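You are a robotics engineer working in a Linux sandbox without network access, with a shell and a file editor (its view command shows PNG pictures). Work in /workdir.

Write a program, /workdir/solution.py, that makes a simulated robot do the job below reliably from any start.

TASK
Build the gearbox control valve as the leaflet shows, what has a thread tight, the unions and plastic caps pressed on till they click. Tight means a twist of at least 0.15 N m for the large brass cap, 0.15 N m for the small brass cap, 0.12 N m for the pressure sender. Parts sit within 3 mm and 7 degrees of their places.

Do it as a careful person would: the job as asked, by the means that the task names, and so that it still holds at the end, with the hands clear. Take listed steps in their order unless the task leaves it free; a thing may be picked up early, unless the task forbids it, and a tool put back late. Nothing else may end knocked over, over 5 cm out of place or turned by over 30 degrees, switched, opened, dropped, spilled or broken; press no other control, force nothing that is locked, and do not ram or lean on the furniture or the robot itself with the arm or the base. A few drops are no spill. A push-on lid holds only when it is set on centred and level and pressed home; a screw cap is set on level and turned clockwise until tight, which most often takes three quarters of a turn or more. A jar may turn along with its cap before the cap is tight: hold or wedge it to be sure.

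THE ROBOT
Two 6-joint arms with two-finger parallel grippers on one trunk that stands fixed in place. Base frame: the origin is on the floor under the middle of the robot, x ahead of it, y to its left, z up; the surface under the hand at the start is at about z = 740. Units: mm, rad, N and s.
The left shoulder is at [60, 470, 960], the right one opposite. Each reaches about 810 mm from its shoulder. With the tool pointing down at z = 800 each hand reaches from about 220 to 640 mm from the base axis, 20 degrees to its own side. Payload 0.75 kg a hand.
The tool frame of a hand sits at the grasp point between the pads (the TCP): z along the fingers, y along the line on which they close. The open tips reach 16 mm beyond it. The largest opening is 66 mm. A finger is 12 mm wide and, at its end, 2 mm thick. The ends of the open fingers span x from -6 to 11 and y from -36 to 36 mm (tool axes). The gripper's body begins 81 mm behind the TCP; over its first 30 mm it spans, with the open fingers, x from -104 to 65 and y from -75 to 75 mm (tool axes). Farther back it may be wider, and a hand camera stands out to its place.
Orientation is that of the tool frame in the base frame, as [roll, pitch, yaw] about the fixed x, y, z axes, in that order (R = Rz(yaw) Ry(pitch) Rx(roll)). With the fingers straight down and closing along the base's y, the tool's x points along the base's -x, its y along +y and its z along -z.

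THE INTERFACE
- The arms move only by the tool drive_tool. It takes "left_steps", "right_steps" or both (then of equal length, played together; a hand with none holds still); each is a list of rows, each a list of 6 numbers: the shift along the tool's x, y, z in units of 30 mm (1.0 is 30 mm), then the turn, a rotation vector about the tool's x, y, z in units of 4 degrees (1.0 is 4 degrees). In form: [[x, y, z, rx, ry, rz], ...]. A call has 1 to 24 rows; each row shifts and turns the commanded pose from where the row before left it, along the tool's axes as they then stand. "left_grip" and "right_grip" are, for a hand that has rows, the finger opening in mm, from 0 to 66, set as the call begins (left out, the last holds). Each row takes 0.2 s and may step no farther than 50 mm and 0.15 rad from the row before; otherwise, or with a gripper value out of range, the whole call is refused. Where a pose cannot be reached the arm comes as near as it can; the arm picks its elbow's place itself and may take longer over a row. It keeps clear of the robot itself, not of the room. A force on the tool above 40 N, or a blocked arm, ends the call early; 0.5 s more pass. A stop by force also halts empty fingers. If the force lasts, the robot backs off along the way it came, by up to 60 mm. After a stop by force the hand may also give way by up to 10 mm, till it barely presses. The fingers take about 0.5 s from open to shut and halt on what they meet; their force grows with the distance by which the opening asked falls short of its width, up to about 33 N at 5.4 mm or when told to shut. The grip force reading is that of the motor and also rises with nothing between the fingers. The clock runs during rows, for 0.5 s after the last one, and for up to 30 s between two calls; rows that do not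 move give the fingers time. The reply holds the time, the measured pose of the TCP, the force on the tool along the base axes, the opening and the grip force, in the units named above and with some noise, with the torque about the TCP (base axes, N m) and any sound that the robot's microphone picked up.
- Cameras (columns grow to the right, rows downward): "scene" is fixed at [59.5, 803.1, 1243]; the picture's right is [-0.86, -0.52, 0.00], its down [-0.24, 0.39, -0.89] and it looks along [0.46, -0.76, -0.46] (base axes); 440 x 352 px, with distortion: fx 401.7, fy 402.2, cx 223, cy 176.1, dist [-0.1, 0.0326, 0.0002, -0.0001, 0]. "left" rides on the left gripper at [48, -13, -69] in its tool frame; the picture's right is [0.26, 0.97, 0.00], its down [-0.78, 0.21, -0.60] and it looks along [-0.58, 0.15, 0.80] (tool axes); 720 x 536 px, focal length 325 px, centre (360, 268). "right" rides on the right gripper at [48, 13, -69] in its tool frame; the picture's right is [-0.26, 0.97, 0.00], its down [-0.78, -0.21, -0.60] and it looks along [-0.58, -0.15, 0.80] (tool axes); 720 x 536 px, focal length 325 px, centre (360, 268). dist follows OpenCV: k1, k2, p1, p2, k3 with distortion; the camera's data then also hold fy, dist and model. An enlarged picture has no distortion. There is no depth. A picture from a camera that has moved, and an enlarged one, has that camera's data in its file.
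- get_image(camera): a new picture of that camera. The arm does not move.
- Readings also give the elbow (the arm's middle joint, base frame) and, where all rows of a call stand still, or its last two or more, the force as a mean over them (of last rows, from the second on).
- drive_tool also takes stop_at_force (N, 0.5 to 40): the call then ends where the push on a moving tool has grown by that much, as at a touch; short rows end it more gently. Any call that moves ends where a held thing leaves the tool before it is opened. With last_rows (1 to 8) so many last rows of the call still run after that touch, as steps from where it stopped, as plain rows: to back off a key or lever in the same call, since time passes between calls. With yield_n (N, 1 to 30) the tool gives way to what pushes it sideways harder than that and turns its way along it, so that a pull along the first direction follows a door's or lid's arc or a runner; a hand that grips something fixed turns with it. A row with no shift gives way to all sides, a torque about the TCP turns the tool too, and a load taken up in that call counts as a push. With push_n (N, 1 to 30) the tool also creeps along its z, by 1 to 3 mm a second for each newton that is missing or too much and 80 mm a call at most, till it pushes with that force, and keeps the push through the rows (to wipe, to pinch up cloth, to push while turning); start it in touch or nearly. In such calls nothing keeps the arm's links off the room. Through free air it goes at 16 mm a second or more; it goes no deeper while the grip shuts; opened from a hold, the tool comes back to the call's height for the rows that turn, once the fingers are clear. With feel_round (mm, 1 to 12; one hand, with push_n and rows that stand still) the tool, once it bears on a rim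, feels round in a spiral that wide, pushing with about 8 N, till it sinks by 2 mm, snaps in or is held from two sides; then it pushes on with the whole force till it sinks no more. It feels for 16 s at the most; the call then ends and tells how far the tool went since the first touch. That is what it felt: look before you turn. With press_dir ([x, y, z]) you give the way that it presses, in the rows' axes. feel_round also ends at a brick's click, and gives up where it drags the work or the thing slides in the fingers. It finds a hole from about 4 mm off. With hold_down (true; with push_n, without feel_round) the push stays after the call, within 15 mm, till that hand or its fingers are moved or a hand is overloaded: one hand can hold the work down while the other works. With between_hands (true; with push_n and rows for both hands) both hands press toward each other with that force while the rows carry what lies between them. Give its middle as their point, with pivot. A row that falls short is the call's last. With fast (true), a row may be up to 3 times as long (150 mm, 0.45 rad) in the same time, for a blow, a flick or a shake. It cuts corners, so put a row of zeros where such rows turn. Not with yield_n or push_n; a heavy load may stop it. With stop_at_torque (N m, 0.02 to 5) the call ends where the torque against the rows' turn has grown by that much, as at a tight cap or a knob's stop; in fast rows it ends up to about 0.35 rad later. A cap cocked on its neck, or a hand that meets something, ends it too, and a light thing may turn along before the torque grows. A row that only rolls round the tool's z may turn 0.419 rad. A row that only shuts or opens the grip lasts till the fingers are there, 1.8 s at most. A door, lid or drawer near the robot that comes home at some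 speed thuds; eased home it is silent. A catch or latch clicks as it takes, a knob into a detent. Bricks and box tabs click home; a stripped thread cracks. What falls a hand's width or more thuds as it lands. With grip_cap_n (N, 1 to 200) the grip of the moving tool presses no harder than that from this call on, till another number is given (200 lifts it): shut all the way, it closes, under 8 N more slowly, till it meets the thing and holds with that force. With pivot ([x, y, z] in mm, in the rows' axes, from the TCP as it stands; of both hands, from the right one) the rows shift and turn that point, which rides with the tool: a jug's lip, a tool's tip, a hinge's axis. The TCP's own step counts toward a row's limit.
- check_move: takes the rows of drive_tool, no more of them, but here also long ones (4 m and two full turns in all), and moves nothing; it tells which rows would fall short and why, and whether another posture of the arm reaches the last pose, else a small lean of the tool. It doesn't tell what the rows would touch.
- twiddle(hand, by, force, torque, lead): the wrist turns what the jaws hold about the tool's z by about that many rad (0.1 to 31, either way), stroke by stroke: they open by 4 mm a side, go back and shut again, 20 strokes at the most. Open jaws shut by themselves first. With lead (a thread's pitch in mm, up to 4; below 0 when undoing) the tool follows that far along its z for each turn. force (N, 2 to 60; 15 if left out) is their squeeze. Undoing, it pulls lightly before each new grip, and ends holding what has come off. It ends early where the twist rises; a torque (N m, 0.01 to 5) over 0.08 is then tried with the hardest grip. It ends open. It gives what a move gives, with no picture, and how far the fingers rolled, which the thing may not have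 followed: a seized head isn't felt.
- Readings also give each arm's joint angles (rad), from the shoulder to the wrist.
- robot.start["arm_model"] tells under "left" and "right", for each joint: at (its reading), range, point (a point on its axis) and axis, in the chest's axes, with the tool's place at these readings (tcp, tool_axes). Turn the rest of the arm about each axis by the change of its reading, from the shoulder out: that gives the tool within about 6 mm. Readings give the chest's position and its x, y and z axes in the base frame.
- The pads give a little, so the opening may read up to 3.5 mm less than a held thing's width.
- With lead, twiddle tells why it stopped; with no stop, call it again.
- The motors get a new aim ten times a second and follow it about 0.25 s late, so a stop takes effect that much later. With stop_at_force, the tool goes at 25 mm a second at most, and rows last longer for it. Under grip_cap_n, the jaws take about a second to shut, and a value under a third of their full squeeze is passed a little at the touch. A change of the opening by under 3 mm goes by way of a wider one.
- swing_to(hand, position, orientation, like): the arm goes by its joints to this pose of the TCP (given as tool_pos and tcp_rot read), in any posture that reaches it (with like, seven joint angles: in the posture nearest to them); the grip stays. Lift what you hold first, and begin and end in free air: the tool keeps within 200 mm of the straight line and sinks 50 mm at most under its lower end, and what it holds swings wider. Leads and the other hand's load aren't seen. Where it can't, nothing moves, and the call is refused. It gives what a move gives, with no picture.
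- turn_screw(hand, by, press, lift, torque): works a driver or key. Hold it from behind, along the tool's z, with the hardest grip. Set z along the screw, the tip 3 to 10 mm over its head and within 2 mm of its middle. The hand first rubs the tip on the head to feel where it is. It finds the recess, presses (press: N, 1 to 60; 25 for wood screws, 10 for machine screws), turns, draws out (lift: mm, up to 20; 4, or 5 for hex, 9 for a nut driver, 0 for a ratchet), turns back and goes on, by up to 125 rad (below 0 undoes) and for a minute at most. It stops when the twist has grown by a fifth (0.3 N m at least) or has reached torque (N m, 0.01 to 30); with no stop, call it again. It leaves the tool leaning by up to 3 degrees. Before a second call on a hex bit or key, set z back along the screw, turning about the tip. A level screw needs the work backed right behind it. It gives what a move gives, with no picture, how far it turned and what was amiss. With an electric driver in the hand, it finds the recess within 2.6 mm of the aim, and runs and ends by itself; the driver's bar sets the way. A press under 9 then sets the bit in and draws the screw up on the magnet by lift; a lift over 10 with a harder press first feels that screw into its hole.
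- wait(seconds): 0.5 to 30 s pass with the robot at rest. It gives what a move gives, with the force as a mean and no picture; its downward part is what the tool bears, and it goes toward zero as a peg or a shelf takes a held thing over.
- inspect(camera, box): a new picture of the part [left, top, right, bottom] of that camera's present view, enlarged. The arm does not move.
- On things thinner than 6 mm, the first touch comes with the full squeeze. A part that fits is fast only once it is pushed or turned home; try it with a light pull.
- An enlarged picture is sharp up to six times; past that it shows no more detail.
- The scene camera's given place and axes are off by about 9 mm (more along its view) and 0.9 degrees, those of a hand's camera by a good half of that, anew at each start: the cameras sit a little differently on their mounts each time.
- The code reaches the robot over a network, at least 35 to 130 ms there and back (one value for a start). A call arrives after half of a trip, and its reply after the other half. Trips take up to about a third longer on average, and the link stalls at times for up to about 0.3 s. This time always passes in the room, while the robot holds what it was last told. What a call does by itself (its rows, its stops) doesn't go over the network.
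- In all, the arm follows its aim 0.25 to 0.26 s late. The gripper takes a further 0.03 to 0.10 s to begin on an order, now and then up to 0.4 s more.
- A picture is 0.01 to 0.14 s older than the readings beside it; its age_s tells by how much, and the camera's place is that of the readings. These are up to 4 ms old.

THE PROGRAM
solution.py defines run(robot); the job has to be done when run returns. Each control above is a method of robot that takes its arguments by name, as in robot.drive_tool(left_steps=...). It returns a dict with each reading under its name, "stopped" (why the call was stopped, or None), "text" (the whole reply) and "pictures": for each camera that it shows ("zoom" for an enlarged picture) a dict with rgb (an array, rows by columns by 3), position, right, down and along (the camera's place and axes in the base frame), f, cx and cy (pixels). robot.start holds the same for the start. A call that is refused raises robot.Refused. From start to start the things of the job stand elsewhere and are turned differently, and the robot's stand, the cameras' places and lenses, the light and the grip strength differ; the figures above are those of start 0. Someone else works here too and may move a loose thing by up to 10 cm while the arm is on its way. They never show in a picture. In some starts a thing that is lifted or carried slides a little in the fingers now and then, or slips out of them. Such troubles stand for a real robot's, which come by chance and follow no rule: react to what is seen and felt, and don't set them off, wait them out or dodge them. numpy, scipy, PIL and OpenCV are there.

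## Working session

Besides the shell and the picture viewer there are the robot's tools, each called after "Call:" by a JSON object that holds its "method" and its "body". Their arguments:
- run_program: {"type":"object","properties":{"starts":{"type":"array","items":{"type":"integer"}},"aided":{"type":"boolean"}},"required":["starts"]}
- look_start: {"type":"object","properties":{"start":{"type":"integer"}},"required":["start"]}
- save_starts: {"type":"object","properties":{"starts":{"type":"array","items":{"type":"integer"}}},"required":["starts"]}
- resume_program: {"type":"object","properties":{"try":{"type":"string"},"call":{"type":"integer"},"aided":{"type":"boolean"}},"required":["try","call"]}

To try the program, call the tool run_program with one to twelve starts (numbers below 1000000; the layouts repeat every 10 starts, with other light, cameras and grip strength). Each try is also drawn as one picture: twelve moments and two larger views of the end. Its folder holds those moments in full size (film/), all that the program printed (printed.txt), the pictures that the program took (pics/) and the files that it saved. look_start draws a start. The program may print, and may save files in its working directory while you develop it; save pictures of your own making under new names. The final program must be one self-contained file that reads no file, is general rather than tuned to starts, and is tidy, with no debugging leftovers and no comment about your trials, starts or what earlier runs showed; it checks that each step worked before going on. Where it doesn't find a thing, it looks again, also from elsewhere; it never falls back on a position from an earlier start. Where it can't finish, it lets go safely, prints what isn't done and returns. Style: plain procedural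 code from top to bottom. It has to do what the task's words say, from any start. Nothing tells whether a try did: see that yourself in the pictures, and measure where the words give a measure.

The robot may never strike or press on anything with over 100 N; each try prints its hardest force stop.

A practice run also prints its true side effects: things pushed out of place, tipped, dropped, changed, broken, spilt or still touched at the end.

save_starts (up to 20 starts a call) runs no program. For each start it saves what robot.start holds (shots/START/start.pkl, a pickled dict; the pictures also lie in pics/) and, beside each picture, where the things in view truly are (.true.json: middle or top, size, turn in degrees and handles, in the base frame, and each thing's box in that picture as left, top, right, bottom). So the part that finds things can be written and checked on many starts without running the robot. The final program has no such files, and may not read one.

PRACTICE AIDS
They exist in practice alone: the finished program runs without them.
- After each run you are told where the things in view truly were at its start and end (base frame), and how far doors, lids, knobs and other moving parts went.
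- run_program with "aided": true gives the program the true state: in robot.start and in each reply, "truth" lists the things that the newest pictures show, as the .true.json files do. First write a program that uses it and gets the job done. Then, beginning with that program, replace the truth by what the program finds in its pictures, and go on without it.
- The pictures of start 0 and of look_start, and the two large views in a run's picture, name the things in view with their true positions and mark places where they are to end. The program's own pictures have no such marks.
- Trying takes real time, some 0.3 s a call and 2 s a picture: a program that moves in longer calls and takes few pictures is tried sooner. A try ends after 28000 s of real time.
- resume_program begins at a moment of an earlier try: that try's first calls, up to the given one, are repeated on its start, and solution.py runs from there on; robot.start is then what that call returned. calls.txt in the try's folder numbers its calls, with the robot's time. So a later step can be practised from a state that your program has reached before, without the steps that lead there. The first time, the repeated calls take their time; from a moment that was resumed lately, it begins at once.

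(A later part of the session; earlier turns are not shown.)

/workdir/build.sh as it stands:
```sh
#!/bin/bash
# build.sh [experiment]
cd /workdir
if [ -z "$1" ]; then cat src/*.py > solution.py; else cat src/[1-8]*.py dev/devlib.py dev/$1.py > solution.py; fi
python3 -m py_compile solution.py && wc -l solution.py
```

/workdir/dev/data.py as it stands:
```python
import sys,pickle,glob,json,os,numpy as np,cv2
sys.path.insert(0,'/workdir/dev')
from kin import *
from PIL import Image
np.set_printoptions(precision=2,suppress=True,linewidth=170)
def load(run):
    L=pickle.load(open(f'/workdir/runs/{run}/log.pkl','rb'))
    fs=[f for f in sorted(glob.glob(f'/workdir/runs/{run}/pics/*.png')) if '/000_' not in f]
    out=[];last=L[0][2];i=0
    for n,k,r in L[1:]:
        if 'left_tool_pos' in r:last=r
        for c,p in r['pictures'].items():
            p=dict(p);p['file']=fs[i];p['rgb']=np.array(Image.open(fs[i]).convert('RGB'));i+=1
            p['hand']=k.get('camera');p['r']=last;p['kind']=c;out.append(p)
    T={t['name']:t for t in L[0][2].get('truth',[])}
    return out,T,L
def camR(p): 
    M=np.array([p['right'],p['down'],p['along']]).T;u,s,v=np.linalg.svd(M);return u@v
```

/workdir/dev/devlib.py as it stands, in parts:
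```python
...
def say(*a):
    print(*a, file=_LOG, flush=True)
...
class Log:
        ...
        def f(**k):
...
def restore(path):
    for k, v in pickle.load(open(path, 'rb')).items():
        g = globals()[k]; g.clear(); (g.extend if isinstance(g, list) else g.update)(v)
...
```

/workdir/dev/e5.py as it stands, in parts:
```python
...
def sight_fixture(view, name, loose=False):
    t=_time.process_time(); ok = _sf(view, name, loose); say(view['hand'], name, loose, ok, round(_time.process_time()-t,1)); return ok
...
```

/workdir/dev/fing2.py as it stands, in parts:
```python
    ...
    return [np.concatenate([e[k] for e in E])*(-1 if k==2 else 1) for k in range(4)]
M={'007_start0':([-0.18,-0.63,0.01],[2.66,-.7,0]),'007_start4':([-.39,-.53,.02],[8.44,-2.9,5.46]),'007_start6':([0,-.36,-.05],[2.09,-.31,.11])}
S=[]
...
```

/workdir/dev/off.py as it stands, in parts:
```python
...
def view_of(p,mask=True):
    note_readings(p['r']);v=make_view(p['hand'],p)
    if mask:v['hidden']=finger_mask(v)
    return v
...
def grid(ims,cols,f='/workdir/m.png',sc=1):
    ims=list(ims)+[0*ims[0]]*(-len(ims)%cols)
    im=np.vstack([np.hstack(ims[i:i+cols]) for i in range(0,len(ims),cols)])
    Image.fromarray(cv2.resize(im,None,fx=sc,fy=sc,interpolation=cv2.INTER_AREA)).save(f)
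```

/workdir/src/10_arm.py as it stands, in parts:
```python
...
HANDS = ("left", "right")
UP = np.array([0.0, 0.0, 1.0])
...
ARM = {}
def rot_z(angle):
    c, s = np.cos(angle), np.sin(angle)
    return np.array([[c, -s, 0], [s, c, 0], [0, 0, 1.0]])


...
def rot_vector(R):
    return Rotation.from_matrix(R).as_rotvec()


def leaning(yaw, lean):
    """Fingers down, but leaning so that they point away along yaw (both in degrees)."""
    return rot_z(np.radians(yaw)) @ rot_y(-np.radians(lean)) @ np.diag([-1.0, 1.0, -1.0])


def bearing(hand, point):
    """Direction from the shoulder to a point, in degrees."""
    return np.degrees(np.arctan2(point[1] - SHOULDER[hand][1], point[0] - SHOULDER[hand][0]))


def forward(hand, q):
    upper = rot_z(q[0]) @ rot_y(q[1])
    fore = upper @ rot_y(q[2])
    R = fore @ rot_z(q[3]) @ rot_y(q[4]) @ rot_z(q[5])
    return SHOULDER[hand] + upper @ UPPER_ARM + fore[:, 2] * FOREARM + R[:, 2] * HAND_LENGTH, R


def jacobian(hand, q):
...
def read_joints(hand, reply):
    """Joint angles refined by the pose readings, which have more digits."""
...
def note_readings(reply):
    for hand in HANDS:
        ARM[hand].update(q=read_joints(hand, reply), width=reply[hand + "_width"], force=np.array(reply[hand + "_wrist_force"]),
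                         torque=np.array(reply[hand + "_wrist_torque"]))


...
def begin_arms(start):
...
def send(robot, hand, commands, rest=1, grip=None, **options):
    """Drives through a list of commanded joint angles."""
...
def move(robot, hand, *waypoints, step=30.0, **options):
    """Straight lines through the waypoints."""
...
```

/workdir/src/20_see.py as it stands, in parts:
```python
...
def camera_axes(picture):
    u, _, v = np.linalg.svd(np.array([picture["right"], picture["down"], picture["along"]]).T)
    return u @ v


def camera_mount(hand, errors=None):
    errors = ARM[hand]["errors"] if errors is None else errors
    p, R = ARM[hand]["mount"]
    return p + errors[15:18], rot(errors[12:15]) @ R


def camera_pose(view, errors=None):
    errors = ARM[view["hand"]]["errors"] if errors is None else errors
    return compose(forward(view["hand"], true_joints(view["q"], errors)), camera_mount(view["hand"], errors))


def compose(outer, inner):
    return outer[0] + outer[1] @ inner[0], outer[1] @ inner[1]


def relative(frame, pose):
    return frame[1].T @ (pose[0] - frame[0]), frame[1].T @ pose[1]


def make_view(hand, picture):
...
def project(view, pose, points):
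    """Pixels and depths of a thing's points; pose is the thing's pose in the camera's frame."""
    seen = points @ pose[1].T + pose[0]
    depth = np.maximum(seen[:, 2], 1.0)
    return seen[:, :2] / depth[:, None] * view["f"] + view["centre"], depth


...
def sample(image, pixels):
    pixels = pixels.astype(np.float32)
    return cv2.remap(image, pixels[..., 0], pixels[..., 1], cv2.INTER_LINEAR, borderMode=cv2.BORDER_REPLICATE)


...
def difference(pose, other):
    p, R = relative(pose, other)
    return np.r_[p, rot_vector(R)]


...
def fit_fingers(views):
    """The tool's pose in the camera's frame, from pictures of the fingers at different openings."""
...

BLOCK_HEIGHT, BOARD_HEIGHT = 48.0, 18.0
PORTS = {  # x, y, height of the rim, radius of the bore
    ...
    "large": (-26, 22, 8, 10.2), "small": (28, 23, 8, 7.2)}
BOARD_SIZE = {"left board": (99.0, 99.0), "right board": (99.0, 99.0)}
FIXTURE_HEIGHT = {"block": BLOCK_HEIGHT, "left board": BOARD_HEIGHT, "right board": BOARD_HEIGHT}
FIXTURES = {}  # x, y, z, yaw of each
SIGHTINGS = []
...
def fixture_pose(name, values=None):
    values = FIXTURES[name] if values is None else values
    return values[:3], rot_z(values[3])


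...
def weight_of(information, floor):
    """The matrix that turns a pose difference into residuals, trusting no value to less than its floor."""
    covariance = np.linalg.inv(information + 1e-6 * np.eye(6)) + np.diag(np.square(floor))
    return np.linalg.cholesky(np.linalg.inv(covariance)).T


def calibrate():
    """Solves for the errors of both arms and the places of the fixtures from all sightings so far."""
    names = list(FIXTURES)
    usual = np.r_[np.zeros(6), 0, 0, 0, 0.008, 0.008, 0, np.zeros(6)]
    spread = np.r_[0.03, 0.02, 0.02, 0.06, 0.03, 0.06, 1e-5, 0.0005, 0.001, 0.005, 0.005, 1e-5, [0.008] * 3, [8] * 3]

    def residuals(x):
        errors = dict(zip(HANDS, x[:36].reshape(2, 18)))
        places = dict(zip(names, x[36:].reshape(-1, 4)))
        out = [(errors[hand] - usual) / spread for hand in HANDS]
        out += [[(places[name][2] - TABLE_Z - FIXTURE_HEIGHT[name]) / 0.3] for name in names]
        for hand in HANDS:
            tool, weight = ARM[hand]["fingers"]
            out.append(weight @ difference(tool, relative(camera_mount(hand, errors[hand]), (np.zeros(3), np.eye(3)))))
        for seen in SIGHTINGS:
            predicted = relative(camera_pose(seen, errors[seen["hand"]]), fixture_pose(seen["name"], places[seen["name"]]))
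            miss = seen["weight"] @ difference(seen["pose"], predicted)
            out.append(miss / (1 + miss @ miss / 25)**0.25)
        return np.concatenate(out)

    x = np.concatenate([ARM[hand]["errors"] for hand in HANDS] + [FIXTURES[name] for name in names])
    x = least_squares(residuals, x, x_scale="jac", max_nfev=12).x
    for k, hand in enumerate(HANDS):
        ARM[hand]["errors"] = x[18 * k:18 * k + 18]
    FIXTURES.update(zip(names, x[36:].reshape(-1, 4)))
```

```bash
cd /workdir/dev && cat > an5.py <<'E'
from off import *
L=pickle.load(open('/workdir/runs/009_start0/log.pkl','rb'))
np.set_printoptions(precision=1,suppress=True,linewidth=200,formatter={'float':lambda x:'%6.1f'%x})
for i,(n,k,r) in enumerate(L[1:]):
    if not(4<=i<22 or 70<=i<90 or 102<=i<126):continue
    q=read_joints('left',r);c=r['_arm']['left']['command']
    p,R=forward('left',q);pc,Rc=forward('left',c);B=rot_z(q[0])
    print(i,(q-c)*1000,B.T@(p-pc),B.T@rot_vector(R@Rc.T)*1000,B.T@np.array(r['left_wrist_force']))
E
python3 an5.py
```

```text
4 [  -1.3   -7.0    3.9    6.2    3.5   -3.4] [  -0.9    0.1    2.7] [   4.5    0.6    0.3] [ -12.3   -0.4    0.2]
5 [  -2.9   -2.8   -2.1    6.0    5.3   -1.4] [  -0.2   -0.9    2.1] [   5.2    0.5   -3.0] [ -13.9   -1.2    0.6]
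6 [  -2.5   -2.8   -3.1    4.1    7.1    1.5] [  -0.3   -1.0    2.3] [   4.5    1.2   -5.0] [ -13.5   -0.0    0.1]
7 [  -4.1   -2.2   -4.2    8.0    7.6   -3.8] [  -0.1   -1.4    2.3] [   6.1    1.3   -2.6] [  -1.8    0.0    1.4]
8 [  -4.4   -1.7   -4.6    7.8    7.1   -3.9] [  -0.0   -1.7    2.2] [   5.8    1.0   -2.8] [  -2.1    0.1    1.5]
9 [  -4.2   -1.4   -4.9    8.0    7.1   -3.6] [   0.0   -1.5    2.1] [   6.2    0.9   -2.9] [  -0.8    0.0    1.1]
10 [  -4.1   -0.8   -4.5    8.0    6.3   -3.4] [   0.0   -1.5    1.7] [   6.3    1.1   -3.0] [  -1.2   -0.2    2.6]
11 [  -3.4   -1.2   -3.4    7.7    5.6    0.1] [  -0.1   -1.0    1.6] [   7.5    1.0   -5.3] [  -2.4    0.1    2.4]
12 [  -1.8   -1.0   -3.3    7.7    5.6    0.1] [  -0.1    0.0    1.4] [   7.6    1.3   -3.7] [  -4.6   -0.2    0.9]
13 [  -0.2   -0.4   -4.4    7.8    6.1    0.1] [   0.0    1.1    1.4] [   7.6    1.2   -2.2] [ -10.8   -0.2   -0.5]
14 [   1.2   -0.5   -4.6    7.7    6.0   -1.8] [   0.1    2.0    1.5] [   6.7    1.0    1.0] [  -8.0    0.4    0.5]
15 [   1.8   -0.5   -4.6    7.7    6.0   -4.0] [   0.1    2.4    1.5] [   5.8    1.1    3.5] [  -5.0    0.7    0.5]
16 [   1.7    0.3   -5.4    8.7    5.8   -6.0] [   0.3    2.4    1.3] [   5.9    0.8    5.0] [  -5.0    0.2    0.4]
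17 [   2.1    0.1   -4.9    9.1    6.2   -6.6] [   0.1    2.8    1.2] [   6.0    1.5    5.9] [  -5.1    0.4    1.6]
18 [   1.7    0.3   -5.3   10.7    5.9   -8.8] [   0.2    2.8    1.2] [   6.6    1.1    7.1] [  -4.7    0.3    0.6]
19 [   2.0    1.1   -6.4   10.8    6.3   -6.9] [   0.3    3.0    1.2] [   7.6    1.1    5.7] [  -5.4    0.5    1.2]
20 [  -0.1    1.1   -6.9   11.1    8.9   -6.9] [  -0.0    1.6    1.1] [   7.8    3.3    3.4] [ -12.2    0.9   -0.2]
21 [   0.3    1.3   -7.2   10.9    8.6   -6.6] [   0.1    1.9    1.1] [   7.8    2.9    3.6] [  -3.0    0.1    1.5]
70 [  -0.0   -4.1   -6.6    1.2    5.4    1.5] [   1.1    0.1    4.7] [   1.8   -5.3   -1.8] [  -6.2   -0.2    1.1]
71 [   0.1   -3.1   -6.9    1.3    4.3    1.2] [   1.3    0.2    4.2] [   1.8   -5.8   -1.5] [   5.1    0.1    2.3]
72 [   0.2   -3.2   -9.6    5.6    3.9    3.0] [   2.1    1.0    5.3] [   6.7   -9.0   -3.9] [   0.6    0.7    1.2]
73 [   0.1   -3.4  -11.2    5.6    4.1    3.0] [   2.5    1.0    6.0] [   6.6  -10.6   -4.0] [   3.4   -0.3    2.6]
74 [  -0.0   -2.7  -14.0    2.0    6.1    3.0] [   2.7    0.3    6.4] [   3.1  -10.7   -3.5] [   0.4   -0.3    1.0]
75 [   0.2   -2.4   -5.4    2.0    1.6    3.1] [   1.4    0.4    3.4] [   3.1   -6.4   -3.2] [   4.7    0.6    1.3]
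76 [   0.2   -2.3   -0.3    2.0    1.6    3.0] [   0.0    0.4    1.4] [   3.1   -1.1   -3.1] [  -5.6   -0.4   -0.2]
77 [   0.4   -2.0   -6.4    2.0   12.6    3.0] [  -0.4    0.5    2.7] [   3.0    4.1   -3.3] [ -11.9    0.3    0.6]
78 [   0.6   -1.7   -3.7    1.7   12.9    3.1] [  -1.2    0.6    1.4] [   2.8    7.4   -3.1] [  -6.9    0.2    0.4]
79 [   0.5   -0.8  -10.6    1.8   15.2    3.3] [  -0.0    0.5    3.2] [   3.0    3.7   -3.5] [ -12.7    0.4    0.7]
80 [   0.4   -0.6   -7.6    1.8   11.1    3.1] [  -0.1    0.5    2.3] [   2.9    2.8   -3.2] [  -7.2   -0.6    0.8]
81 [   0.4   -0.2   -4.6    1.8    8.8    3.1] [  -0.4    0.5    1.1] [   3.0    3.9   -3.2] [  -0.5   -0.0    2.0]
82 [   0.7   -0.0   -0.5    1.9    6.8    3.2] [  -1.1    0.7   -0.4] [   3.1    6.2   -2.9] [  -9.6    0.3   -0.3]
83 [   0.8    0.1   -1.8    1.9   10.3    3.2] [  -1.4    0.8   -0.3] [   3.2    8.5   -2.9] [  -9.8    0.3   -0.5]
84 [   0.8    0.1   -2.9    1.8   14.4    3.4] [  -1.9    0.7   -0.2] [   3.1   11.4   -3.2] [ -10.6   -0.1    0.5]
85 [   0.4    0.4   -6.2   -1.2   12.9    5.3] [  -0.9   -0.0    1.0] [   1.0    6.9   -4.7] [  -2.4   -1.0    1.3]
86 [   0.9    0.6   -9.8   -1.4   14.3    5.3] [  -0.3    0.3    2.1] [   0.8    5.0   -4.1] [ -13.0    0.1    0.5]
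87 [   0.9    0.7   -6.6   -1.5   12.3    5.1] [  -0.7    0.3    1.0] [   0.7    6.3   -3.8] [  -3.2   -1.0    0.9]
88 [   1.1    0.7   -5.9    5.7   13.8    3.2] [  -1.1    1.5    0.5] [   6.9    8.5   -3.4] [  -4.7    0.4   -0.2]
89 [   1.0    0.9   -3.4    6.1   13.4    3.2] [  -1.7    1.6   -0.5] [   7.3   10.7   -3.4] [ -12.1   -0.3    0.2]
102 [   0.0    2.9   -1.0    6.0   -0.1   -5.7] [  -0.1    0.9   -1.5] [   3.4    2.0    3.8] [   6.2    0.3    0.6]
103 [   0.1    3.3   -1.1    7.5    5.8   -6.2] [  -1.2    1.3   -2.3] [   4.7    8.2    3.9] [  -7.9    0.5   -1.0]
104 [   0.0    3.2   -1.2    7.5    3.5   -6.2] [  -0.7    1.2   -2.0] [   4.7    5.7    3.9] [  -7.0    0.1   -0.7]
105 [  -0.1    4.1   -3.0    7.6    2.1   -5.8] [  -0.1    1.2   -1.8] [   5.0    3.4    3.5] [  -0.3    0.3    0.0]
106 [  -0.1    4.2   -2.8    7.6    0.2   -5.8] [   0.2    1.1   -1.7] [   5.0    1.7    3.5] [  -0.2   -0.3    0.7]
107 [  -0.4    3.7   -2.9    8.6    7.4   -6.1] [  -1.0    1.1   -2.0] [   5.8    8.4    3.1] [  -8.8   -0.1   -0.5]
108 [  -0.5    3.5   -3.0    8.5    9.4   -6.1] [  -1.4    1.0   -1.9] [   5.7   10.1    2.9] [  -7.0    0.7   -0.2]
109 [  -0.2    3.8   -7.0    6.1    9.4   -5.4] [  -0.4    0.8   -0.7] [   3.6    6.5    3.0] [   3.6   -0.8    0.4]
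110 [  -0.4    4.0   -6.7    5.7    8.4   -6.1] [  -0.3    0.6   -0.8] [   3.0    5.9    3.6] [   4.6   -0.6    1.1]
111 [  -0.3    3.7   -5.5    5.7    9.7   -6.0] [  -0.8    0.7   -1.2] [   3.0    8.2    3.6] [  -4.9    0.8    0.3]
112 [  -0.3    4.3   -6.8    5.7   12.2   -6.1] [  -1.0    0.7   -1.3] [   3.0    9.8    3.5] [  -4.9    0.3    0.1]
113 [  -0.3    3.7   -8.7    5.7   15.7   -6.1] [  -1.1    0.7   -0.4] [   2.9   10.9    3.4] [ -11.8    0.0    0.1]
114 [  -0.2    4.1   -9.9    5.8   18.3   -6.0] [  -1.3    0.7   -0.5] [   2.9   12.7    3.4] [ -11.0    0.5   -0.5]
115 [  -0.0    4.7   -5.0    8.2    1.8   -5.7] [   0.4    1.3   -1.3] [   5.5    1.7    3.3] [   6.0   -0.4    1.1]
116 [  -0.0    4.8   -4.5    7.6    4.4   -6.1] [  -0.2    1.2   -1.8] [   4.8    4.9    3.7] [  -6.8   -0.0   -0.6]
117 [  -0.1    4.9   -5.3    7.6    7.6   -6.1] [  -0.6    1.1   -1.9] [   4.7    7.4    3.5] [  -6.3   -0.7    0.4]
118 [  -0.1    4.9   -5.3    7.6    9.6   -6.1] [  -1.0    1.1   -2.0] [   4.7    9.4    3.4] [  -5.8    0.0   -0.1]
119 [  -0.2    5.2   -9.3    7.6   15.3   -6.2] [  -1.0    1.0   -1.2] [   4.6   11.4    3.2] [ -12.0   -0.4    0.3]
120 [  -0.1    5.3   -7.7    4.1    5.3   -5.7] [   0.4    0.6   -1.0] [   1.5    3.1    3.9] [   5.0    0.2    1.6]
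121 [  -0.2    5.1   -7.0    4.1    7.1   -5.7] [  -0.1    0.5   -1.3] [   1.4    5.3    3.8] [  -0.5    0.2    0.2]
122 [  -0.3    5.2   -6.9    4.1    9.3   -5.7] [  -0.5    0.4   -1.6] [   1.4    7.7    3.7] [  -7.8   -0.3   -0.4]
123 [  -0.3    5.5   -7.7    4.1   11.4   -5.7] [  -0.7    0.4   -1.7] [   1.3    9.4    3.6] [  -7.0    0.5    0.1]
124 [  -0.2    5.4   -7.8    4.1    9.2   -5.7] [  -0.3    0.5   -1.4] [   1.4    7.0    3.7] [  -7.4    0.5   -0.4]
125 [  -0.2    5.3   -7.8    4.1    7.3   -5.7] [   0.1    0.5   -1.1] [   1.4    4.9    3.8] [  -6.1    0.2   -0.6]
```

```bash
cd /workdir/dev && cat > an5.py <<'E'
from off import *
L=pickle.load(open('/workdir/runs/009_start0/log.pkl','rb'))
np.set_printoptions(precision=1,suppress=True,linewidth=200,formatter={'float':lambda x:'%6.2f'%x})
for i,(n,k,r) in enumerate(L[1:]):
    if not(36<=i<58 or 102<=i<122):continue
    q=read_joints('left',r);c=r['_arm']['left']['command']
    J=jacobian('left',q);J[:3]/=1000
    print(i,(q-c)*1000,J.T@np.r_[r['left_wrist_force'],r['left_wrist_torque']],r['time'])
print(L[50][2]['text'])
E
python3 an5.py
```

```text
36 [ -2.87  -1.25  -9.75   5.64   6.14  -1.87] [  0.49  -0.71   0.19   0.19   0.49   0.04] 144.4
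37 [ -2.66  -1.77 -10.10   2.19   5.70   0.42] [ -0.11  -0.34   0.84   0.03   0.83   0.02] 145.2
38 [ -1.21  -6.44  -8.48   0.70   1.49   3.02] [ -0.14  -1.92  -1.69   0.02  -0.70   0.01] 146.1
39 [ -1.30   0.31 -10.21   1.56  10.45   3.18] [  0.05   0.52   2.27   0.09   1.84   0.01] 146.9
40 [ -0.74  -3.71  -9.52   0.86   4.04   4.97] [ -0.02  -1.95  -1.63   0.00  -0.62  -0.01] 147.9
41 [ -0.92  -6.81  -7.90   0.87   1.67   0.05] [ -0.17  -0.86  -0.36  -0.04   0.07   0.01] 148.8
42 [ -1.03   1.12  -9.48   0.96   9.28   0.33] [ -0.38   1.46   3.14  -0.03   2.21  -0.00] 149.6
43 [ -0.70  -3.85  -8.31   0.90   1.94   0.50] [  0.34  -1.40  -1.37   0.08  -0.62   0.01] 150.5
44 [ -0.63   1.92  -4.71   1.04   6.43   0.43] [ -0.21   1.07   2.46  -0.03   1.72  -0.04] 151.3
45 [ -0.64   8.33  -6.77   1.00  11.19   0.38] [ -0.84   1.62   2.87  -0.15   1.91   0.01] 152.2
46 [ -0.42  14.16  -7.27   3.96  10.82   0.21] [  0.20   0.09   0.11  -0.00   0.14  -0.01] 153.0
47 [ -0.15  20.04  -9.96   4.04  13.22   0.25] [ -0.06   0.90   0.68  -0.04   0.31  -0.05] 154.1
48 [ -0.12  25.82  -9.95   4.06  11.34   0.27] [ -0.48   1.70   1.80  -0.16   0.88  -0.03] 154.9
49 [ -0.26  31.44 -10.06   4.13   8.78   0.49] [ -0.26   0.21  -0.76  -0.04  -0.69   0.01] 155.7
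50 [ -0.29  37.15 -10.29   4.14   8.48   0.50] [  0.04   0.61  -1.31  -0.02  -1.41  -0.03] 156.6
51 [  0.05  42.96 -13.93   4.16  19.80   0.47] [ -0.15   2.11   1.68   0.00   0.62   0.01] 157.4
52 [  0.27  43.12 -10.11   3.82   7.08   0.24] [  0.28  -0.51  -2.52  -0.01  -2.06  -0.02] 158.3
53 [  0.17  48.02 -11.21   4.21  14.51   0.32] [ -0.14   1.31  -0.13  -0.05  -0.62  -0.02] 159.2
54 [  0.29  46.25 -10.17   3.82   8.97   0.02] [  0.10   0.97  -0.55  -0.02  -0.97  -0.07] 160.1
55 [  0.12  39.36  -5.46   3.93   3.25   0.07] [ -0.59   0.75  -0.93  -0.17  -1.12  -0.01] 161.1
56 [  0.10  44.51  -5.12   3.93   9.04   0.23] [ -0.21   1.92   0.94  -0.06   0.01  -0.01] 161.9
57 [  0.08  45.20  -6.66   3.98   9.77   0.23] [  0.30   1.37  -0.52   0.06  -0.97   0.02] 162.8
102 [  0.00   2.89  -0.97   5.97  -0.08  -5.66] [  0.23  -0.89  -1.60   0.01  -1.01  -0.02] 201.3
103 [  0.13   3.29  -1.06   7.52   5.81  -6.22] [  0.32   1.36   2.20   0.01   1.38  -0.06] 202.1
104 [  0.02   3.20  -1.15   7.51   3.49  -6.22] [  0.01   1.05   1.84  -0.04   1.17  -0.02] 202.9
105 [ -0.06   4.13  -2.99   7.63   2.14  -5.79] [  0.22   0.07   0.11   0.01   0.09  -0.04] 203.8
106 [ -0.14   4.18  -2.84   7.61   0.20  -5.80] [ -0.20  -0.40  -0.19  -0.08   0.01   0.01] 204.6
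107 [ -0.37   3.70  -2.89   8.58   7.41  -6.12] [ -0.13   1.15   2.25  -0.05   1.52  -0.01] 205.5
108 [ -0.47   3.48  -3.03   8.55   9.43  -6.14] [  0.45   0.74   1.67   0.06   1.15  -0.05] 206.3
109 [ -0.25   3.85  -6.96   6.10   9.45  -5.42] [ -0.51  -0.48  -0.87  -0.10  -0.52   0.03] 207.2
110 [ -0.40   4.04  -6.66   5.71   8.37  -6.07] [ -0.38  -1.04  -1.38  -0.10  -0.76   0.01] 208.0
111 [ -0.30   3.73  -5.46   5.73   9.72  -6.04] [  0.49   0.29   1.06   0.17   0.82   0.01] 208.9
112 [ -0.32   4.27  -6.78   5.73  12.18  -6.05] [  0.17   0.41   1.12   0.07   0.83  -0.01] 209.7
113 [ -0.26   3.68  -8.72   5.74  15.73  -6.06] [ -0.04   1.02   2.70   0.03   1.97   0.02] 210.6
114 [ -0.17   4.15  -9.93   5.77  18.30  -6.05] [  0.33   1.38   2.79   0.07   1.93  -0.04] 211.4
115 [ -0.01   4.69  -5.03   8.18   1.84  -5.71] [ -0.27  -1.18  -1.71  -0.07  -1.00   0.04] 212.3
116 [ -0.04   4.79  -4.49   7.64   4.41  -6.13] [ -0.05   0.97   1.76   0.03   1.13   0.01] 213.1
117 [ -0.13   4.88  -5.25   7.61   7.59  -6.15] [ -0.52   0.26   1.24  -0.10   0.95   0.02] 214.0
118 [ -0.13   4.88  -5.25   7.61   9.59  -6.15] [  0.00   0.56   1.34   0.03   0.93  -0.00] 214.8
119 [ -0.24   5.24  -9.34   7.59  15.29  -6.20] [ -0.32   0.94   2.69   0.01   2.01   0.05] 215.7
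120 [ -0.10   5.34  -7.72   4.11   5.32  -5.70] [  0.13  -1.43  -1.69   0.05  -0.90   0.04] 216.5
121 [ -0.18   5.14  -7.04   4.09   7.08  -5.71] [  0.10  -0.05   0.08   0.09   0.10   0.05] 217.4
time: 155.7
left_tool_pos: [556.2, 57.0, 829.7]
left_tcp_rot: [-3.098, 0.398, 2.497]
left_wrist_force: [3.7, -3.6, -1.1]
left_wrist_torque: [0.13, 0.11, 0.0]
left_width: 66.0
left_grasp_force: 0.2
left_joint angles: [0.686, 0.939, 0.0, 0.885, 0.035, 0.918, 0.017]
left_elbow: [274.8, 295.4, 1089.5]
right_tool_pos: [326.2, -307.0, 905.4]
right_tcp_rot: [-3.133, -0.016, -2.731]
right_wrist_force: [1.8, 0.4, -1.5]
right_wrist_torque: [0.02, 0.02, 0.01]
right_width: 65.9
right_grasp_force: 0.0
right_joint angles: [0.553, -0.002, 0.0, 2.117, -0.007, 1.045, 0.145]
right_elbow: [108.5, -437.6, 1261.2]
left joints allow a turn about the tool's z of: [2.967, -2.967]
chest position: [-0.1, 0.1, 960.0]
chest axes: [[1.0, 0.0, 0.0], [0.0, 1.0, 0.0], [0.0, 0.0, 1.0]]
```

```bash
cd /workdir && cat > dev/e6.py <<'E'
def main(robot):
    restore('/workdir/runs/008_start0/ck_survey.pkl'); note_readings(robot.start)
    h = 'left'
    ARM[h]['lag'] = np.array([[2.5, 30, 10, 2.5, 5, 3.5], [-2.5, -8.5, -7, -2.5, -2, -3.5]]) / 1000
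    p = np.array([560, 60, 850.]); R = leaning(bearing(h, p), 25)
    move(robot, h, (p, R), rest=3)
    q0 = ARM[h]['command'].copy(); say('q0', q0); r0 = ARM[h]['q'].copy()
    def st(d, roll):
        c = q0 + np.array(d) / 1000
        send(robot, h, [c + [0, 0, 0, 0, 0, roll], c], rest=0); return (ARM[h]['q'] - c) * 1000
    for roll in (0.03, 0.08):
      for j, s in ((1, 6), (2, 4), (4, 2)):
        say('joint', j + 1, 'roll', roll); out = []
        for k in list(range(1, 7)) + list(range(5, -7, -1)) + list(range(-5, 1)):
            d = np.zeros(6); d[j] = k * s; out.append(st(d, roll))
        for row in np.array(out).T: say(' '.join('%5.1f' % x for x in row))
E
./build.sh e6
```

```text
683 solution.py
```

Call:
{"method": "resume_program", "body": {"try": "008_start0", "call": 46}}

```text
start 0: the program ran to its end; ended at 268 s after 145 calls; force stops 0; side effects: none; picture: runs/010_start0/film.png
truly, at the start (base frame, mm): valve block middle [495.0, 118.0, 774.0], turned -105.0 degrees; selector spool middle [579.0, 439.0, 774.0], turned -100.0 degrees; red selector lever middle [487.0, 455.0, 764.0], turned -100.0 degrees; bronze piston middle [556.0, 309.0, 769.0], turned -100.0 degrees; steel ball middle [426.0, 332.0, 772.0], turned -100.0 degrees; yellow spring middle [503.0, 385.0, 761.0], turned -100.0 degrees; green spring middle [491.0, 320.0, 761.0], turned -100.0 degrees; oil strainer middle [438.0, 397.0, 772.0], turned -100.0 degrees; large brass cap middle [576.0, -106.0, 770.0], turned -101.0 degrees; small brass cap middle [564.0, -171.0, 770.0], turned -101.0 degrees; pressure sender middle [552.0, -236.0, 768.0], turned -101.0 degrees; brass inlet union middle [512.0, -94.0, 765.0], turned -101.0 degrees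; steel outlet union middle [499.0, -159.0, 765.0], turned -101.0 degrees; yellow dust cap middle [447.0, -82.0, 767.0], turned -101.0 degrees; blue dust cap middle [435.0, -147.0, 767.0], turned -101.0 degrees; black lever cap middle [568.0, 374.0, 766.0], turned -100.0 degrees
truly, at the end (base frame, mm): valve block middle [495.0, 118.0, 774.0], turned -105.0 degrees; selector spool middle [579.0, 439.0, 774.0], turned -100.0 degrees; red selector lever middle [487.0, 455.0, 764.0], turned -100.0 degrees; bronze piston middle [556.0, 309.0, 769.0], turned -100.0 degrees; steel ball middle [426.0, 332.0, 772.0], turned -100.0 degrees; yellow spring middle [503.0, 385.0, 761.0], turned -100.0 degrees; green spring middle [491.0, 320.0, 761.0], turned -100.0 degrees; oil strainer middle [438.0, 397.0, 772.0], turned -100.0 degrees; large brass cap middle [576.0, -106.0, 770.0], turned -101.0 degrees; small brass cap middle [564.0, -171.0, 770.0], turned -101.0 degrees; pressure sender middle [552.0, -236.0, 768.0], turned -101.0 degrees; brass inlet union middle [512.0, -94.0, 765.0], turned -101.0 degrees; steel outlet union middle [499.0, -159.0, 765.0], turned -101.0 degrees; yellow dust cap middle [447.0, -82.0, 767.0], turned -101.0 degrees; blue dust cap middle [435.0, -147.0, 767.0], turned -101.0 degrees; black lever cap middle [568.0, 374.0, 766.0], turned -100.0 degrees
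```

```bash
cd /workdir; cat runs/010_start0/dev.txt
```

```text
q0 [-0.69  0.9   0.89 -0.04  0.91 -0.02]
joint 2 roll 0.03
  1.8   1.8   1.3   1.3   1.2   1.2   1.4   1.5   1.3   1.0   1.4   1.0   0.9   1.3   0.8   1.1   0.8   0.9   0.8   0.8   0.6   0.4   0.7   0.4
 -7.9  -4.5  -3.5  -3.8  -4.1  -3.2   2.9   8.8  14.3  20.9  26.3  31.9  36.9  42.6  46.3  44.0  39.7  39.4  33.0  27.1  20.7  14.1   8.3   2.5
  6.5  -1.1  -1.2  -2.2  -4.0  -4.9  -4.7  -3.1  -0.9  -1.9  -3.5  -3.4  -1.6  -3.2  -7.4  -8.6  -4.3  -3.4  -3.3  -5.1  -5.3  -6.8  -6.9   2.2
  4.0   5.6   5.6   3.6   1.8   3.6   0.7   3.6   6.0   1.5   1.8   1.7   4.0   4.1   5.8   3.4   5.7   3.8   5.8   5.9   3.9   1.6   3.8   4.1
  0.3   1.9   1.9   6.4   4.8   5.9   7.0   1.8   0.5   1.3   1.8   5.9  -1.7   8.8  10.8  10.2   0.7   0.3   5.5  10.6  10.7  11.5   9.4  -2.9
  0.3   2.9  -0.2   8.2  10.1   1.3   7.4   5.0   1.4   1.3   3.1   3.2   1.4   1.7   7.4   3.0  -3.9   5.4   0.2  -5.7   3.3  10.0   5.3  -0.0
joint 3 roll 0.03
  0.1   0.1   0.2   0.2   0.3  -0.1  -0.1   0.2   0.2   0.1   0.2   0.1   0.3   0.3  -0.1   0.2  -0.1   0.1  -0.0  -0.1   0.2   0.1   0.2  -0.2
  2.4   2.8   2.6   3.0   3.3   4.2   4.4   4.0   4.0   3.7   3.9   4.7   3.9   4.3   4.3   4.5   4.8   4.8   5.1   4.8   4.9   6.2   5.6   5.8
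 -2.0  -6.3  -5.9  -8.5  -9.3 -10.4  -6.1  -2.1  -1.6  -2.4  -0.4  -3.3  -6.7  -6.4  -1.9  -4.6  -8.1  -3.9  -8.3  -8.2  -6.8 -10.8 -10.2 -12.2
  1.9  -1.1   5.5   1.7   2.5   5.7   6.2   8.1   4.0  -1.0   2.0   6.0   4.0   3.9   4.0   9.0   1.9   1.7   3.7   5.7   2.0   3.9   8.2   0.7
  4.4   3.7   9.0   6.4   5.4   5.9   7.1   7.3   6.6   6.0   5.9   5.7  13.5   5.8   9.3  11.3   6.9   3.9   8.6   3.7   7.1   7.0   8.6   8.6
  5.0  12.1   0.0   7.0   1.8   1.1  -3.6  -1.6  10.0   8.6   3.3   0.2   1.3   7.2   5.1  -1.9   5.1   6.7   5.3   0.1   0.2   3.3  -1.8  10.1
joint 5 roll 0.03
  0.3   0.3   0.2   0.5  -0.0   0.0  -0.0   0.2   0.1   0.0   0.1   0.1   0.0   0.1   0.1  -0.0   0.2   0.3   0.1   0.1  -0.0   0.1   0.3   0.4
  6.1   6.0   5.9   6.1   6.8   7.1   7.0   7.0   7.1   6.9   6.9   7.2   7.6   7.6   7.8   7.7   8.5   7.7   7.7   7.8   7.9   8.1   8.2   8.6
 -9.7  -7.0  -6.9  -7.3  -7.8  -6.7  -6.3  -6.5  -6.4  -7.2  -7.0  -6.4  -6.4  -5.1  -5.2  -5.1 -10.5  -7.6  -7.7  -8.3  -7.8  -4.7  -5.2  -4.5
  4.1   4.4   0.7  -0.7   3.8   4.0   4.1   2.2   8.0   4.0   4.4   1.9   6.0   1.7   5.9   6.2   3.8   2.3   5.7   5.9   7.6   7.8   2.5   6.3
  4.2   8.7   5.1  11.3   7.8   3.6   4.1   5.7   7.7   9.0  14.1   9.6   8.3   2.8   4.7   6.6   8.2  12.1  10.1   6.7   5.2   2.9  10.7   4.1
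  0.3   1.2  10.1   8.6   5.0   0.2  -1.8   8.3   0.3   0.2   1.6   3.1   0.2   1.0   1.1   7.3   6.8   5.1   3.0   5.0   0.2  -1.7   5.4  -1.5
joint 2 roll 0.08
  0.3   0.2  -0.2  -0.2   0.0  -0.0  -0.2  -0.1  -0.0  -0.1   0.1   0.4  -0.0   0.1   0.5   0.5   0.2  -0.0  -0.3  -0.1   0.0   0.1   0.1   0.1
  2.6  -3.1  -6.1  -4.0  -3.8  -3.5   2.6   8.3  14.6  20.4  25.7  30.9  36.8  42.2  41.0  40.7  41.7  39.2  31.6  24.8  18.8  13.0   7.3   1.1
 -4.2  -5.1  -4.6  -4.8  -5.2  -7.1  -6.9  -7.2  -3.9  -5.7  -5.3  -5.2  -6.7  -7.3  -7.2  -6.9  -6.9  -6.8  -5.0  -5.0  -5.4  -6.4  -5.9  -6.7
  4.1   4.3   6.0   5.7   3.9   6.1   9.0   1.9   7.6   0.9   5.9   4.3   3.9   3.8   4.3   1.0   4.4   4.3   5.9   2.0   3.9   2.0   4.2   6.4
  4.2   9.2   7.1   7.0   6.8   8.9   7.1  11.0   1.1   6.3   6.9  10.6   7.2  12.8  11.3   7.1  11.0   5.8   8.6   5.9   5.4   9.2   9.6  13.0
  1.6   3.7   3.3   7.0   3.1   3.2  -1.9   3.4  -0.1   5.0   3.3   1.6   7.0   6.8   1.4   8.4   5.6   3.4   5.3   5.0   4.7   5.0   3.2   1.3
joint 3 roll 0.08
  0.1  -0.5  -0.5  -0.2  -0.4  -0.1  -0.1  -0.4  -0.1  -0.3   0.5   0.1   0.1   0.1   0.1   0.2   0.0   0.6   0.3   0.1   0.1  -0.2  -0.0   0.1
  1.2   1.3   2.0   2.1   2.5   2.8   3.0   3.0   2.8   2.6   3.1   3.0   2.8   3.2   2.8   2.9   2.6   3.5   4.2   4.2   4.6   4.6   4.6   4.6
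 -8.9 -13.1  -8.2  -3.3  -6.1  -9.7  -5.7  -1.6  -3.1  -3.9  -1.8   0.2  -4.7  -1.3   2.1  -1.0  -7.5  -4.8  -9.8  -8.4 -12.3  -8.7  -9.2 -12.5
  4.0   5.8   7.8   5.9   7.6   3.9   4.0   7.7   2.4   4.1   2.0   3.9   6.2   5.7   3.8   4.1   5.7   4.0   7.8   4.3   3.9   5.7   2.3   4.1
  8.9  13.7   6.0   2.0   5.9   9.2   7.1   9.1  10.8  11.0   6.1   7.3  10.4   7.3   5.8   8.8  14.4   6.9   8.4   5.7   8.7   6.3   6.7  12.2
  1.3   5.2   1.5   1.6  -0.2   7.0   7.3   2.9   8.2   8.7   5.1   1.2   3.3   3.0   7.0   5.2   1.3   3.0   0.1   3.3   3.3   6.8   7.4   8.1
joint 5 roll 0.08
 -0.1  -0.1   0.0  -0.2  -0.1  -0.3  -0.3   0.4  -0.1  -0.0   0.4   0.3  -0.1  -0.4  -0.1  -0.2  -0.1  -0.0   0.0  -0.1   0.0   0.2   0.1   0.1
  4.8   5.3   5.4   5.2   4.9   5.0   5.4   5.1   6.2   6.4   6.2   6.3   6.3   6.2   5.8   5.9   5.9   6.1   6.2   6.4   6.1   6.8   6.9   6.7
 -6.8  -6.4  -6.8  -6.5  -5.2  -4.9  -7.5  -7.2  -7.9  -8.2  -6.4  -6.3  -6.5  -6.1  -3.4  -3.7  -3.6  -4.5  -5.0  -5.0  -5.2  -6.7  -6.4  -6.0
  7.6   6.1   9.1   7.7   5.8   5.9   6.1   3.9   2.3   4.3   2.0   4.0   5.8   5.6   4.0   3.9   2.3   1.8   2.1   4.2   1.9   3.8   5.7   4.0
  6.9   7.3   7.8  13.1   9.5  12.8  14.6  12.2   9.7  11.4   7.4   7.6   9.1   6.3   7.8   7.2   8.4   9.3   9.8   7.7   9.6   9.6   7.9   9.5
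  1.1   3.3   0.1   0.9   5.2   3.1   3.6   5.1  10.2   8.4   5.0   5.2   4.8   2.9   8.1   5.2   7.4   7.1  11.9   3.2  10.2   7.2   3.0   8.1
```

```bash
cd /workdir/dev && cat > ba2.py <<'E'
from off import *
import copy
def collect(s):
    P,T,L=load(f'007_start{s}');begin_arms(L[0][2]);FIXTURES.clear();SIGHTINGS.clear()
    for h,PP in(('left',P[:5]),('right',P[5:10])):
        vs=[view_of(PP[i],False) for i in (0,2)];f=fit_fingers(vs);ARM[h]['fingers']=(f[0],weight_of(f[3],[.1,.05,.1,.004,.002,.002]))
        ARM[h]['table colour']=np.median(vs[0]['rgb'][10:120].reshape(-1,3),0)
    calibrate();P,T,L=load(f'006_start{s}');n=0
    for i,p in enumerate(P):
        name='block' if i<22 else 'left board' if i<30 else 'right board'
        v=view_of(p);ok=sight_fixture(v,name,i<2) or sight_fixture(v,name,True);n+=ok
        if ok and (i<6 or i in(22,23,30,31,32)):calibrate()
    calibrate();print(s,n,len(P));return copy.deepcopy((ARM,FIXTURES,SIGHTINGS))
try: D=pickle.load(open('ba2.pkl','rb'))
except Exception:
    D=[collect(s) for s in(0,4,6)]
    for s in(0,7,2):
        c=pickle.load(open(f'/workdir/runs/008_start{s}/ck_survey.pkl','rb'));D.append((c['ARM'],c['FIXTURES'],c['SIGHTINGS']))
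    pickle.dump(D,open('ba2.pkl','wb'))
names=['block','left board','right board']
usual=np.r_[np.zeros(6),0,0,0,.008,.008,0,np.zeros(6)]
spread=np.r_[.03,.02,.02,.06,.03,.06,1e-5,.0005,.001,.005,.005,1e-5,[.008]*3,[8]*3]
def solve(A,F,S):
    ARM.update(A)
    def res(x,parts=False):
        e=dict(zip(HANDS,x[:36].reshape(2,18)));pl=dict(zip(names,x[36:48].reshape(-1,4)));sc=dict(zip(names,x[48:]))
        out=[(e[h]-usual)/spread for h in HANDS]
        for h in HANDS:
            t,w=ARM[h]['fingers'];out.append(w@difference(t,relative(camera_mount(h,e[h]),(np.zeros(3),np.eye(3)))))
        for s in S:
            pr=relative(camera_pose(s,e[s['hand']]),fixture_pose(s['name'],pl[s['name']]))
            m=s['weight']@difference((s['pose'][0]*sc[s['name']],s['pose'][1]),pr);out.append(m/(1+m@m/25)**.25)
        return out if parts else np.concatenate(out)
    x=np.concatenate([ARM[h]['errors'] for h in HANDS]+[F[n] for n in names]+[np.ones(3)])
    r=least_squares(res,x,x_scale='jac',max_nfev=20);x=r.x;sd=np.sqrt(np.diag(np.linalg.inv(r.jac.T@r.jac)))
    print('z',x[38:48:4],sd[38:48:4],'scale %',100*(x[48:]-1),100*sd[48:],'mount',x[15:18],x[33:36],'chi',np.array([np.linalg.norm(o) for o in res(x,True)]).round(1))
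    print('   sag',x[6:12]*1000,x[24:30]*1000)
for d in D:solve(*d)
E
python3 ba2.py
```

```text
0 42 42
4 42 42
6 42 42
z [793.63 755.49 756.04] [0.68 0.64 1.13] scale % [-0.1   0.81  0.91] [0.09 0.19 0.17] mount [ 2.27  0.7  -3.49] [ 9.34 -2.   -6.  ] chi [3.6 2.6 2.6 0.9 1.5 2.5 2.5 2.2 2.5 2.7 1.9 2.3 1.4 3.4 3.1 2.7 2.6 1.8 3.2 1.8 1.9 3.4 1.3 2.3 2.8 1.7 1.1 1.  2.1 1.7 3.1 1.4 1.5 2.3 1.1 0.4 1.6 0.6 1.  1.6 1.3 1.2
 0.5 1.3 0.4 1. ]
   sag [ 0.   -0.26  0.64 -2.85 -1.74 -0.  ] [-0.   -0.17  0.6   5.47  5.06 -0.  ]
z [795.15 756.97 756.6 ] [0.71 0.64 1.15] scale % [-0.16  0.86  1.1 ] [0.09 0.16 0.21] mount [ 7.23 -1.83  1.61] [1.87 2.96 7.05] chi [2.6 2.7 2.8 1.9 0.5 1.3 1.8 2.8 1.2 1.5 1.2 2.9 1.7 2.2 2.1 2.1 2.8 1.9 2.5 1.6 1.9 1.4 2.2 1.7 2.2 2.4 1.5 1.3 1.5 1.3 1.2 1.1 2.1 1.8 1.7 1.4 2.1 0.6 1.1 0.7 1.  1.2
 1.6 1.5 1.5 0.9]
   sag [ 0.    0.1   0.76  1.83  1.76 -0.  ] [ 0.   -0.36  0.28  6.67  2.09  0.  ]
z [793.76 757.54 757.8 ] [0.74 0.64 1.27] scale % [0.07 0.88 0.89] [0.09 0.16 0.22] mount [-0.48 -0.26 -1.76] [ 2.1  -5.28  1.51] chi [2.6 1.9 2.7 1.3 1.5 1.5 1.5 1.9 0.8 1.9 0.8 1.  1.8 2.1 1.8 1.5 1.4 1.2 1.3 1.5 2.6 1.9 0.8 1.3 1.5 1.9 1.8 0.8 1.5 2.1 2.  1.6 1.6 1.3 0.6 3.3 1.  1.1 1.1 1.6 0.9 0.5
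 1.1 1.  0.9 2. ]
   sag [ 0.   -0.15 -0.05  5.06  0.51  0.  ] [ 0.   -0.1   0.45  4.68  1.91 -0.  ]
z [792.94 754.64 755.48] [0.75 0.72 0.79] scale % [0.13 1.16 0.95] [0.15 0.23 0.24] mount [ 2.29  1.09 -3.56] [ 9.2  -1.95 -5.76] chi [2.4 2.8 1.3 1.1 1.6 1.3 1.9 3.1 1.7 3.  2.8 2.2 0.8 3.3 1.  1.9 1.6 2.3 1.1 1.8 1.8 0.8]
   sag [ 0.   -0.37  0.41  2.89  5.52 -0.  ] [-0.   -0.29 -0.32  3.75  4.66  0.  ]
z [792.81 757.   756.37] [0.81 0.79 0.83] scale % [-0.08  0.53  0.68] [0.15 0.2  0.23] mount [ 1.34  3.65 -1.44] [ 2.57  2.1  -5.21] chi [2.7 2.7 1.6 1.6 1.9 2.5 1.9 2.3 1.5 1.5 1.3 1.1 2.1 1.3 1.5 2.6 1.9 2.3 1.4 2.5 1.5 2.4]
   sag [ 0.   -0.14  0.14  5.76 -1.06  0.  ] [ 0.    0.13  0.6   7.62 -0.24 -0.  ]
z [792.11 752.86 755.95] [0.82 0.87 0.86] scale % [0.59 2.63 0.74] [0.17 0.3  0.25] mount [ 1.03 -0.2  -4.46] [-2.04  0.06  1.45] chi [3.7 1.9 1.6 1.6 9.4 2.7 1.4 2.2 1.6 1.8 1.5 4.7 8.2 3.9 1.3 3.1 1.6 1.9 1.4 1.5 2.2 2.2]
   sag [-0.   -0.13 -1.76 -0.23  0.23 -0.  ] [ 0.   -0.42 -0.39  6.97  4.14  0.  ]
```

```bash
cd /workdir && sed -i 's/BLOCK_HEIGHT, BOARD_HEIGHT = 48.0, 18.0/BLOCK_HEIGHT, BOARD_HEIGHT = 55.0, 18.0/; s/(99.0, 99.0)/(100.0, 100.0)/g; s/usual = np.r_\[np.zeros(6), 0, 0, 0, 0.008, 0.008, 0, np.zeros(6)\]/usual = np.r_[np.zeros(6), 0, 0, 0.0003, 0.0045, 0.002, 0, np.zeros(6)]/; s/1e-5, 0.0005, 0.001, 0.005, 0.005, 1e-5/1e-5, 0.0003, 0.0006, 0.003, 0.003, 1e-5/' src/20_see.py && cd dev && cat > prof1.py <<'E'
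from off import *
import copy
D=pickle.load(open('ba2.pkl','rb'))
A,F,S=D[0];ARM.update(A);FIXTURES.update(F);SIGHTINGS.extend(S)
for s in SIGHTINGS:
    if s['name']!='block':s['pose']=(s['pose'][0]*100/99,s['pose'][1])
calibrate();calibrate();print(FIXTURES)
SL={'selector spool':(0,-66,66),'black lever cap':(0,0,66),'bronze piston':(0,66,66),'red selector lever':(0,-66,0),'yellow spring':(0,0,0),'green spring':(0,66,0),'oil strainer':(0,0,-66),'steel ball':(0,66,-66),
'large brass cap':(1,-66,66),'small brass cap':(1,0,66),'pressure sender':(1,66,66),'brass inlet union':(1,-66,0),'steel outlet union':(1,0,0),'yellow dust cap':(1,-66,-66),'blue dust cap':(1,0,-66)}
P,T,L=load('007_start0');names=[n for n in T if n!='valve block'];Z={}
for i,n in enumerate(names):
    p,z=P[10+2*i],P[11+2*i];v=view_of(p);cam=camera_pose(v)
    vz=make_view(p['hand'],z);camz=compose(cam,relative((p['position'],camera_axes(p)),(z['position'],camera_axes(z))))
    b,x,y=SL[n];pose=compose(fixture_pose(('left board','right board')[b]),(np.array([x,y,0.]),np.eye(3)))
    Z[n]=(v,cam,vz,camz,pose)
print(z['f'],z['cx'],z['cy'],z['rgb'].shape,z['along'],p['along'])
pickle.dump((Z,ARM,FIXTURES),open('zoom.pkl','wb'))
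ims=[]
for n,(v,cam,vz,camz,pose) in Z.items():
    d=pose[0]-camz[0];d[2]=0;d/=np.linalg.norm(d);u=np.array([d[1],-d[0],0]);k=9
    X,H=np.meshgrid(np.arange(-20*k,20*k)/k,np.arange(52*k,-10*k,-1)/k)
    pts=pose[0]+X.reshape(-1,1)*u+H.reshape(-1,1)*UP
    px=project(vz,relative(camz,(np.zeros(3),np.eye(3))),pts)[0].reshape(*X.shape,2)
    im=(255*(np.clip(sample(vz['rgb'],px),0,255)/255)**.6).astype('u1').copy()
    for h in range(0,52,5):
        im[(52-h)*k,::4]=255;cv2.putText(im,str(h),(0,(52-h)*k-2),0,.4,(255,255,255))
    for x in range(-15,20,5): im[::4,(20+x)*k]=255
    cv2.putText(im,n,(40,12),0,.5,(255,255,0));ims.append(im)
grid(ims,5)
E
python3 prof1.py
```

```text
{'block': array([496.45, 124.23, 795.48,  -1.83]), 'left board': array([501.28, 391.83, 757.02,  -1.74]), 'right board': array([ 505.13, -157.  ,  757.87,   -1.75])}
1300.6 320.0 528.0 (536, 720, 3) [ 0.94 -0.03 -0.33] [ 0.94 -0.03 -0.33]
```

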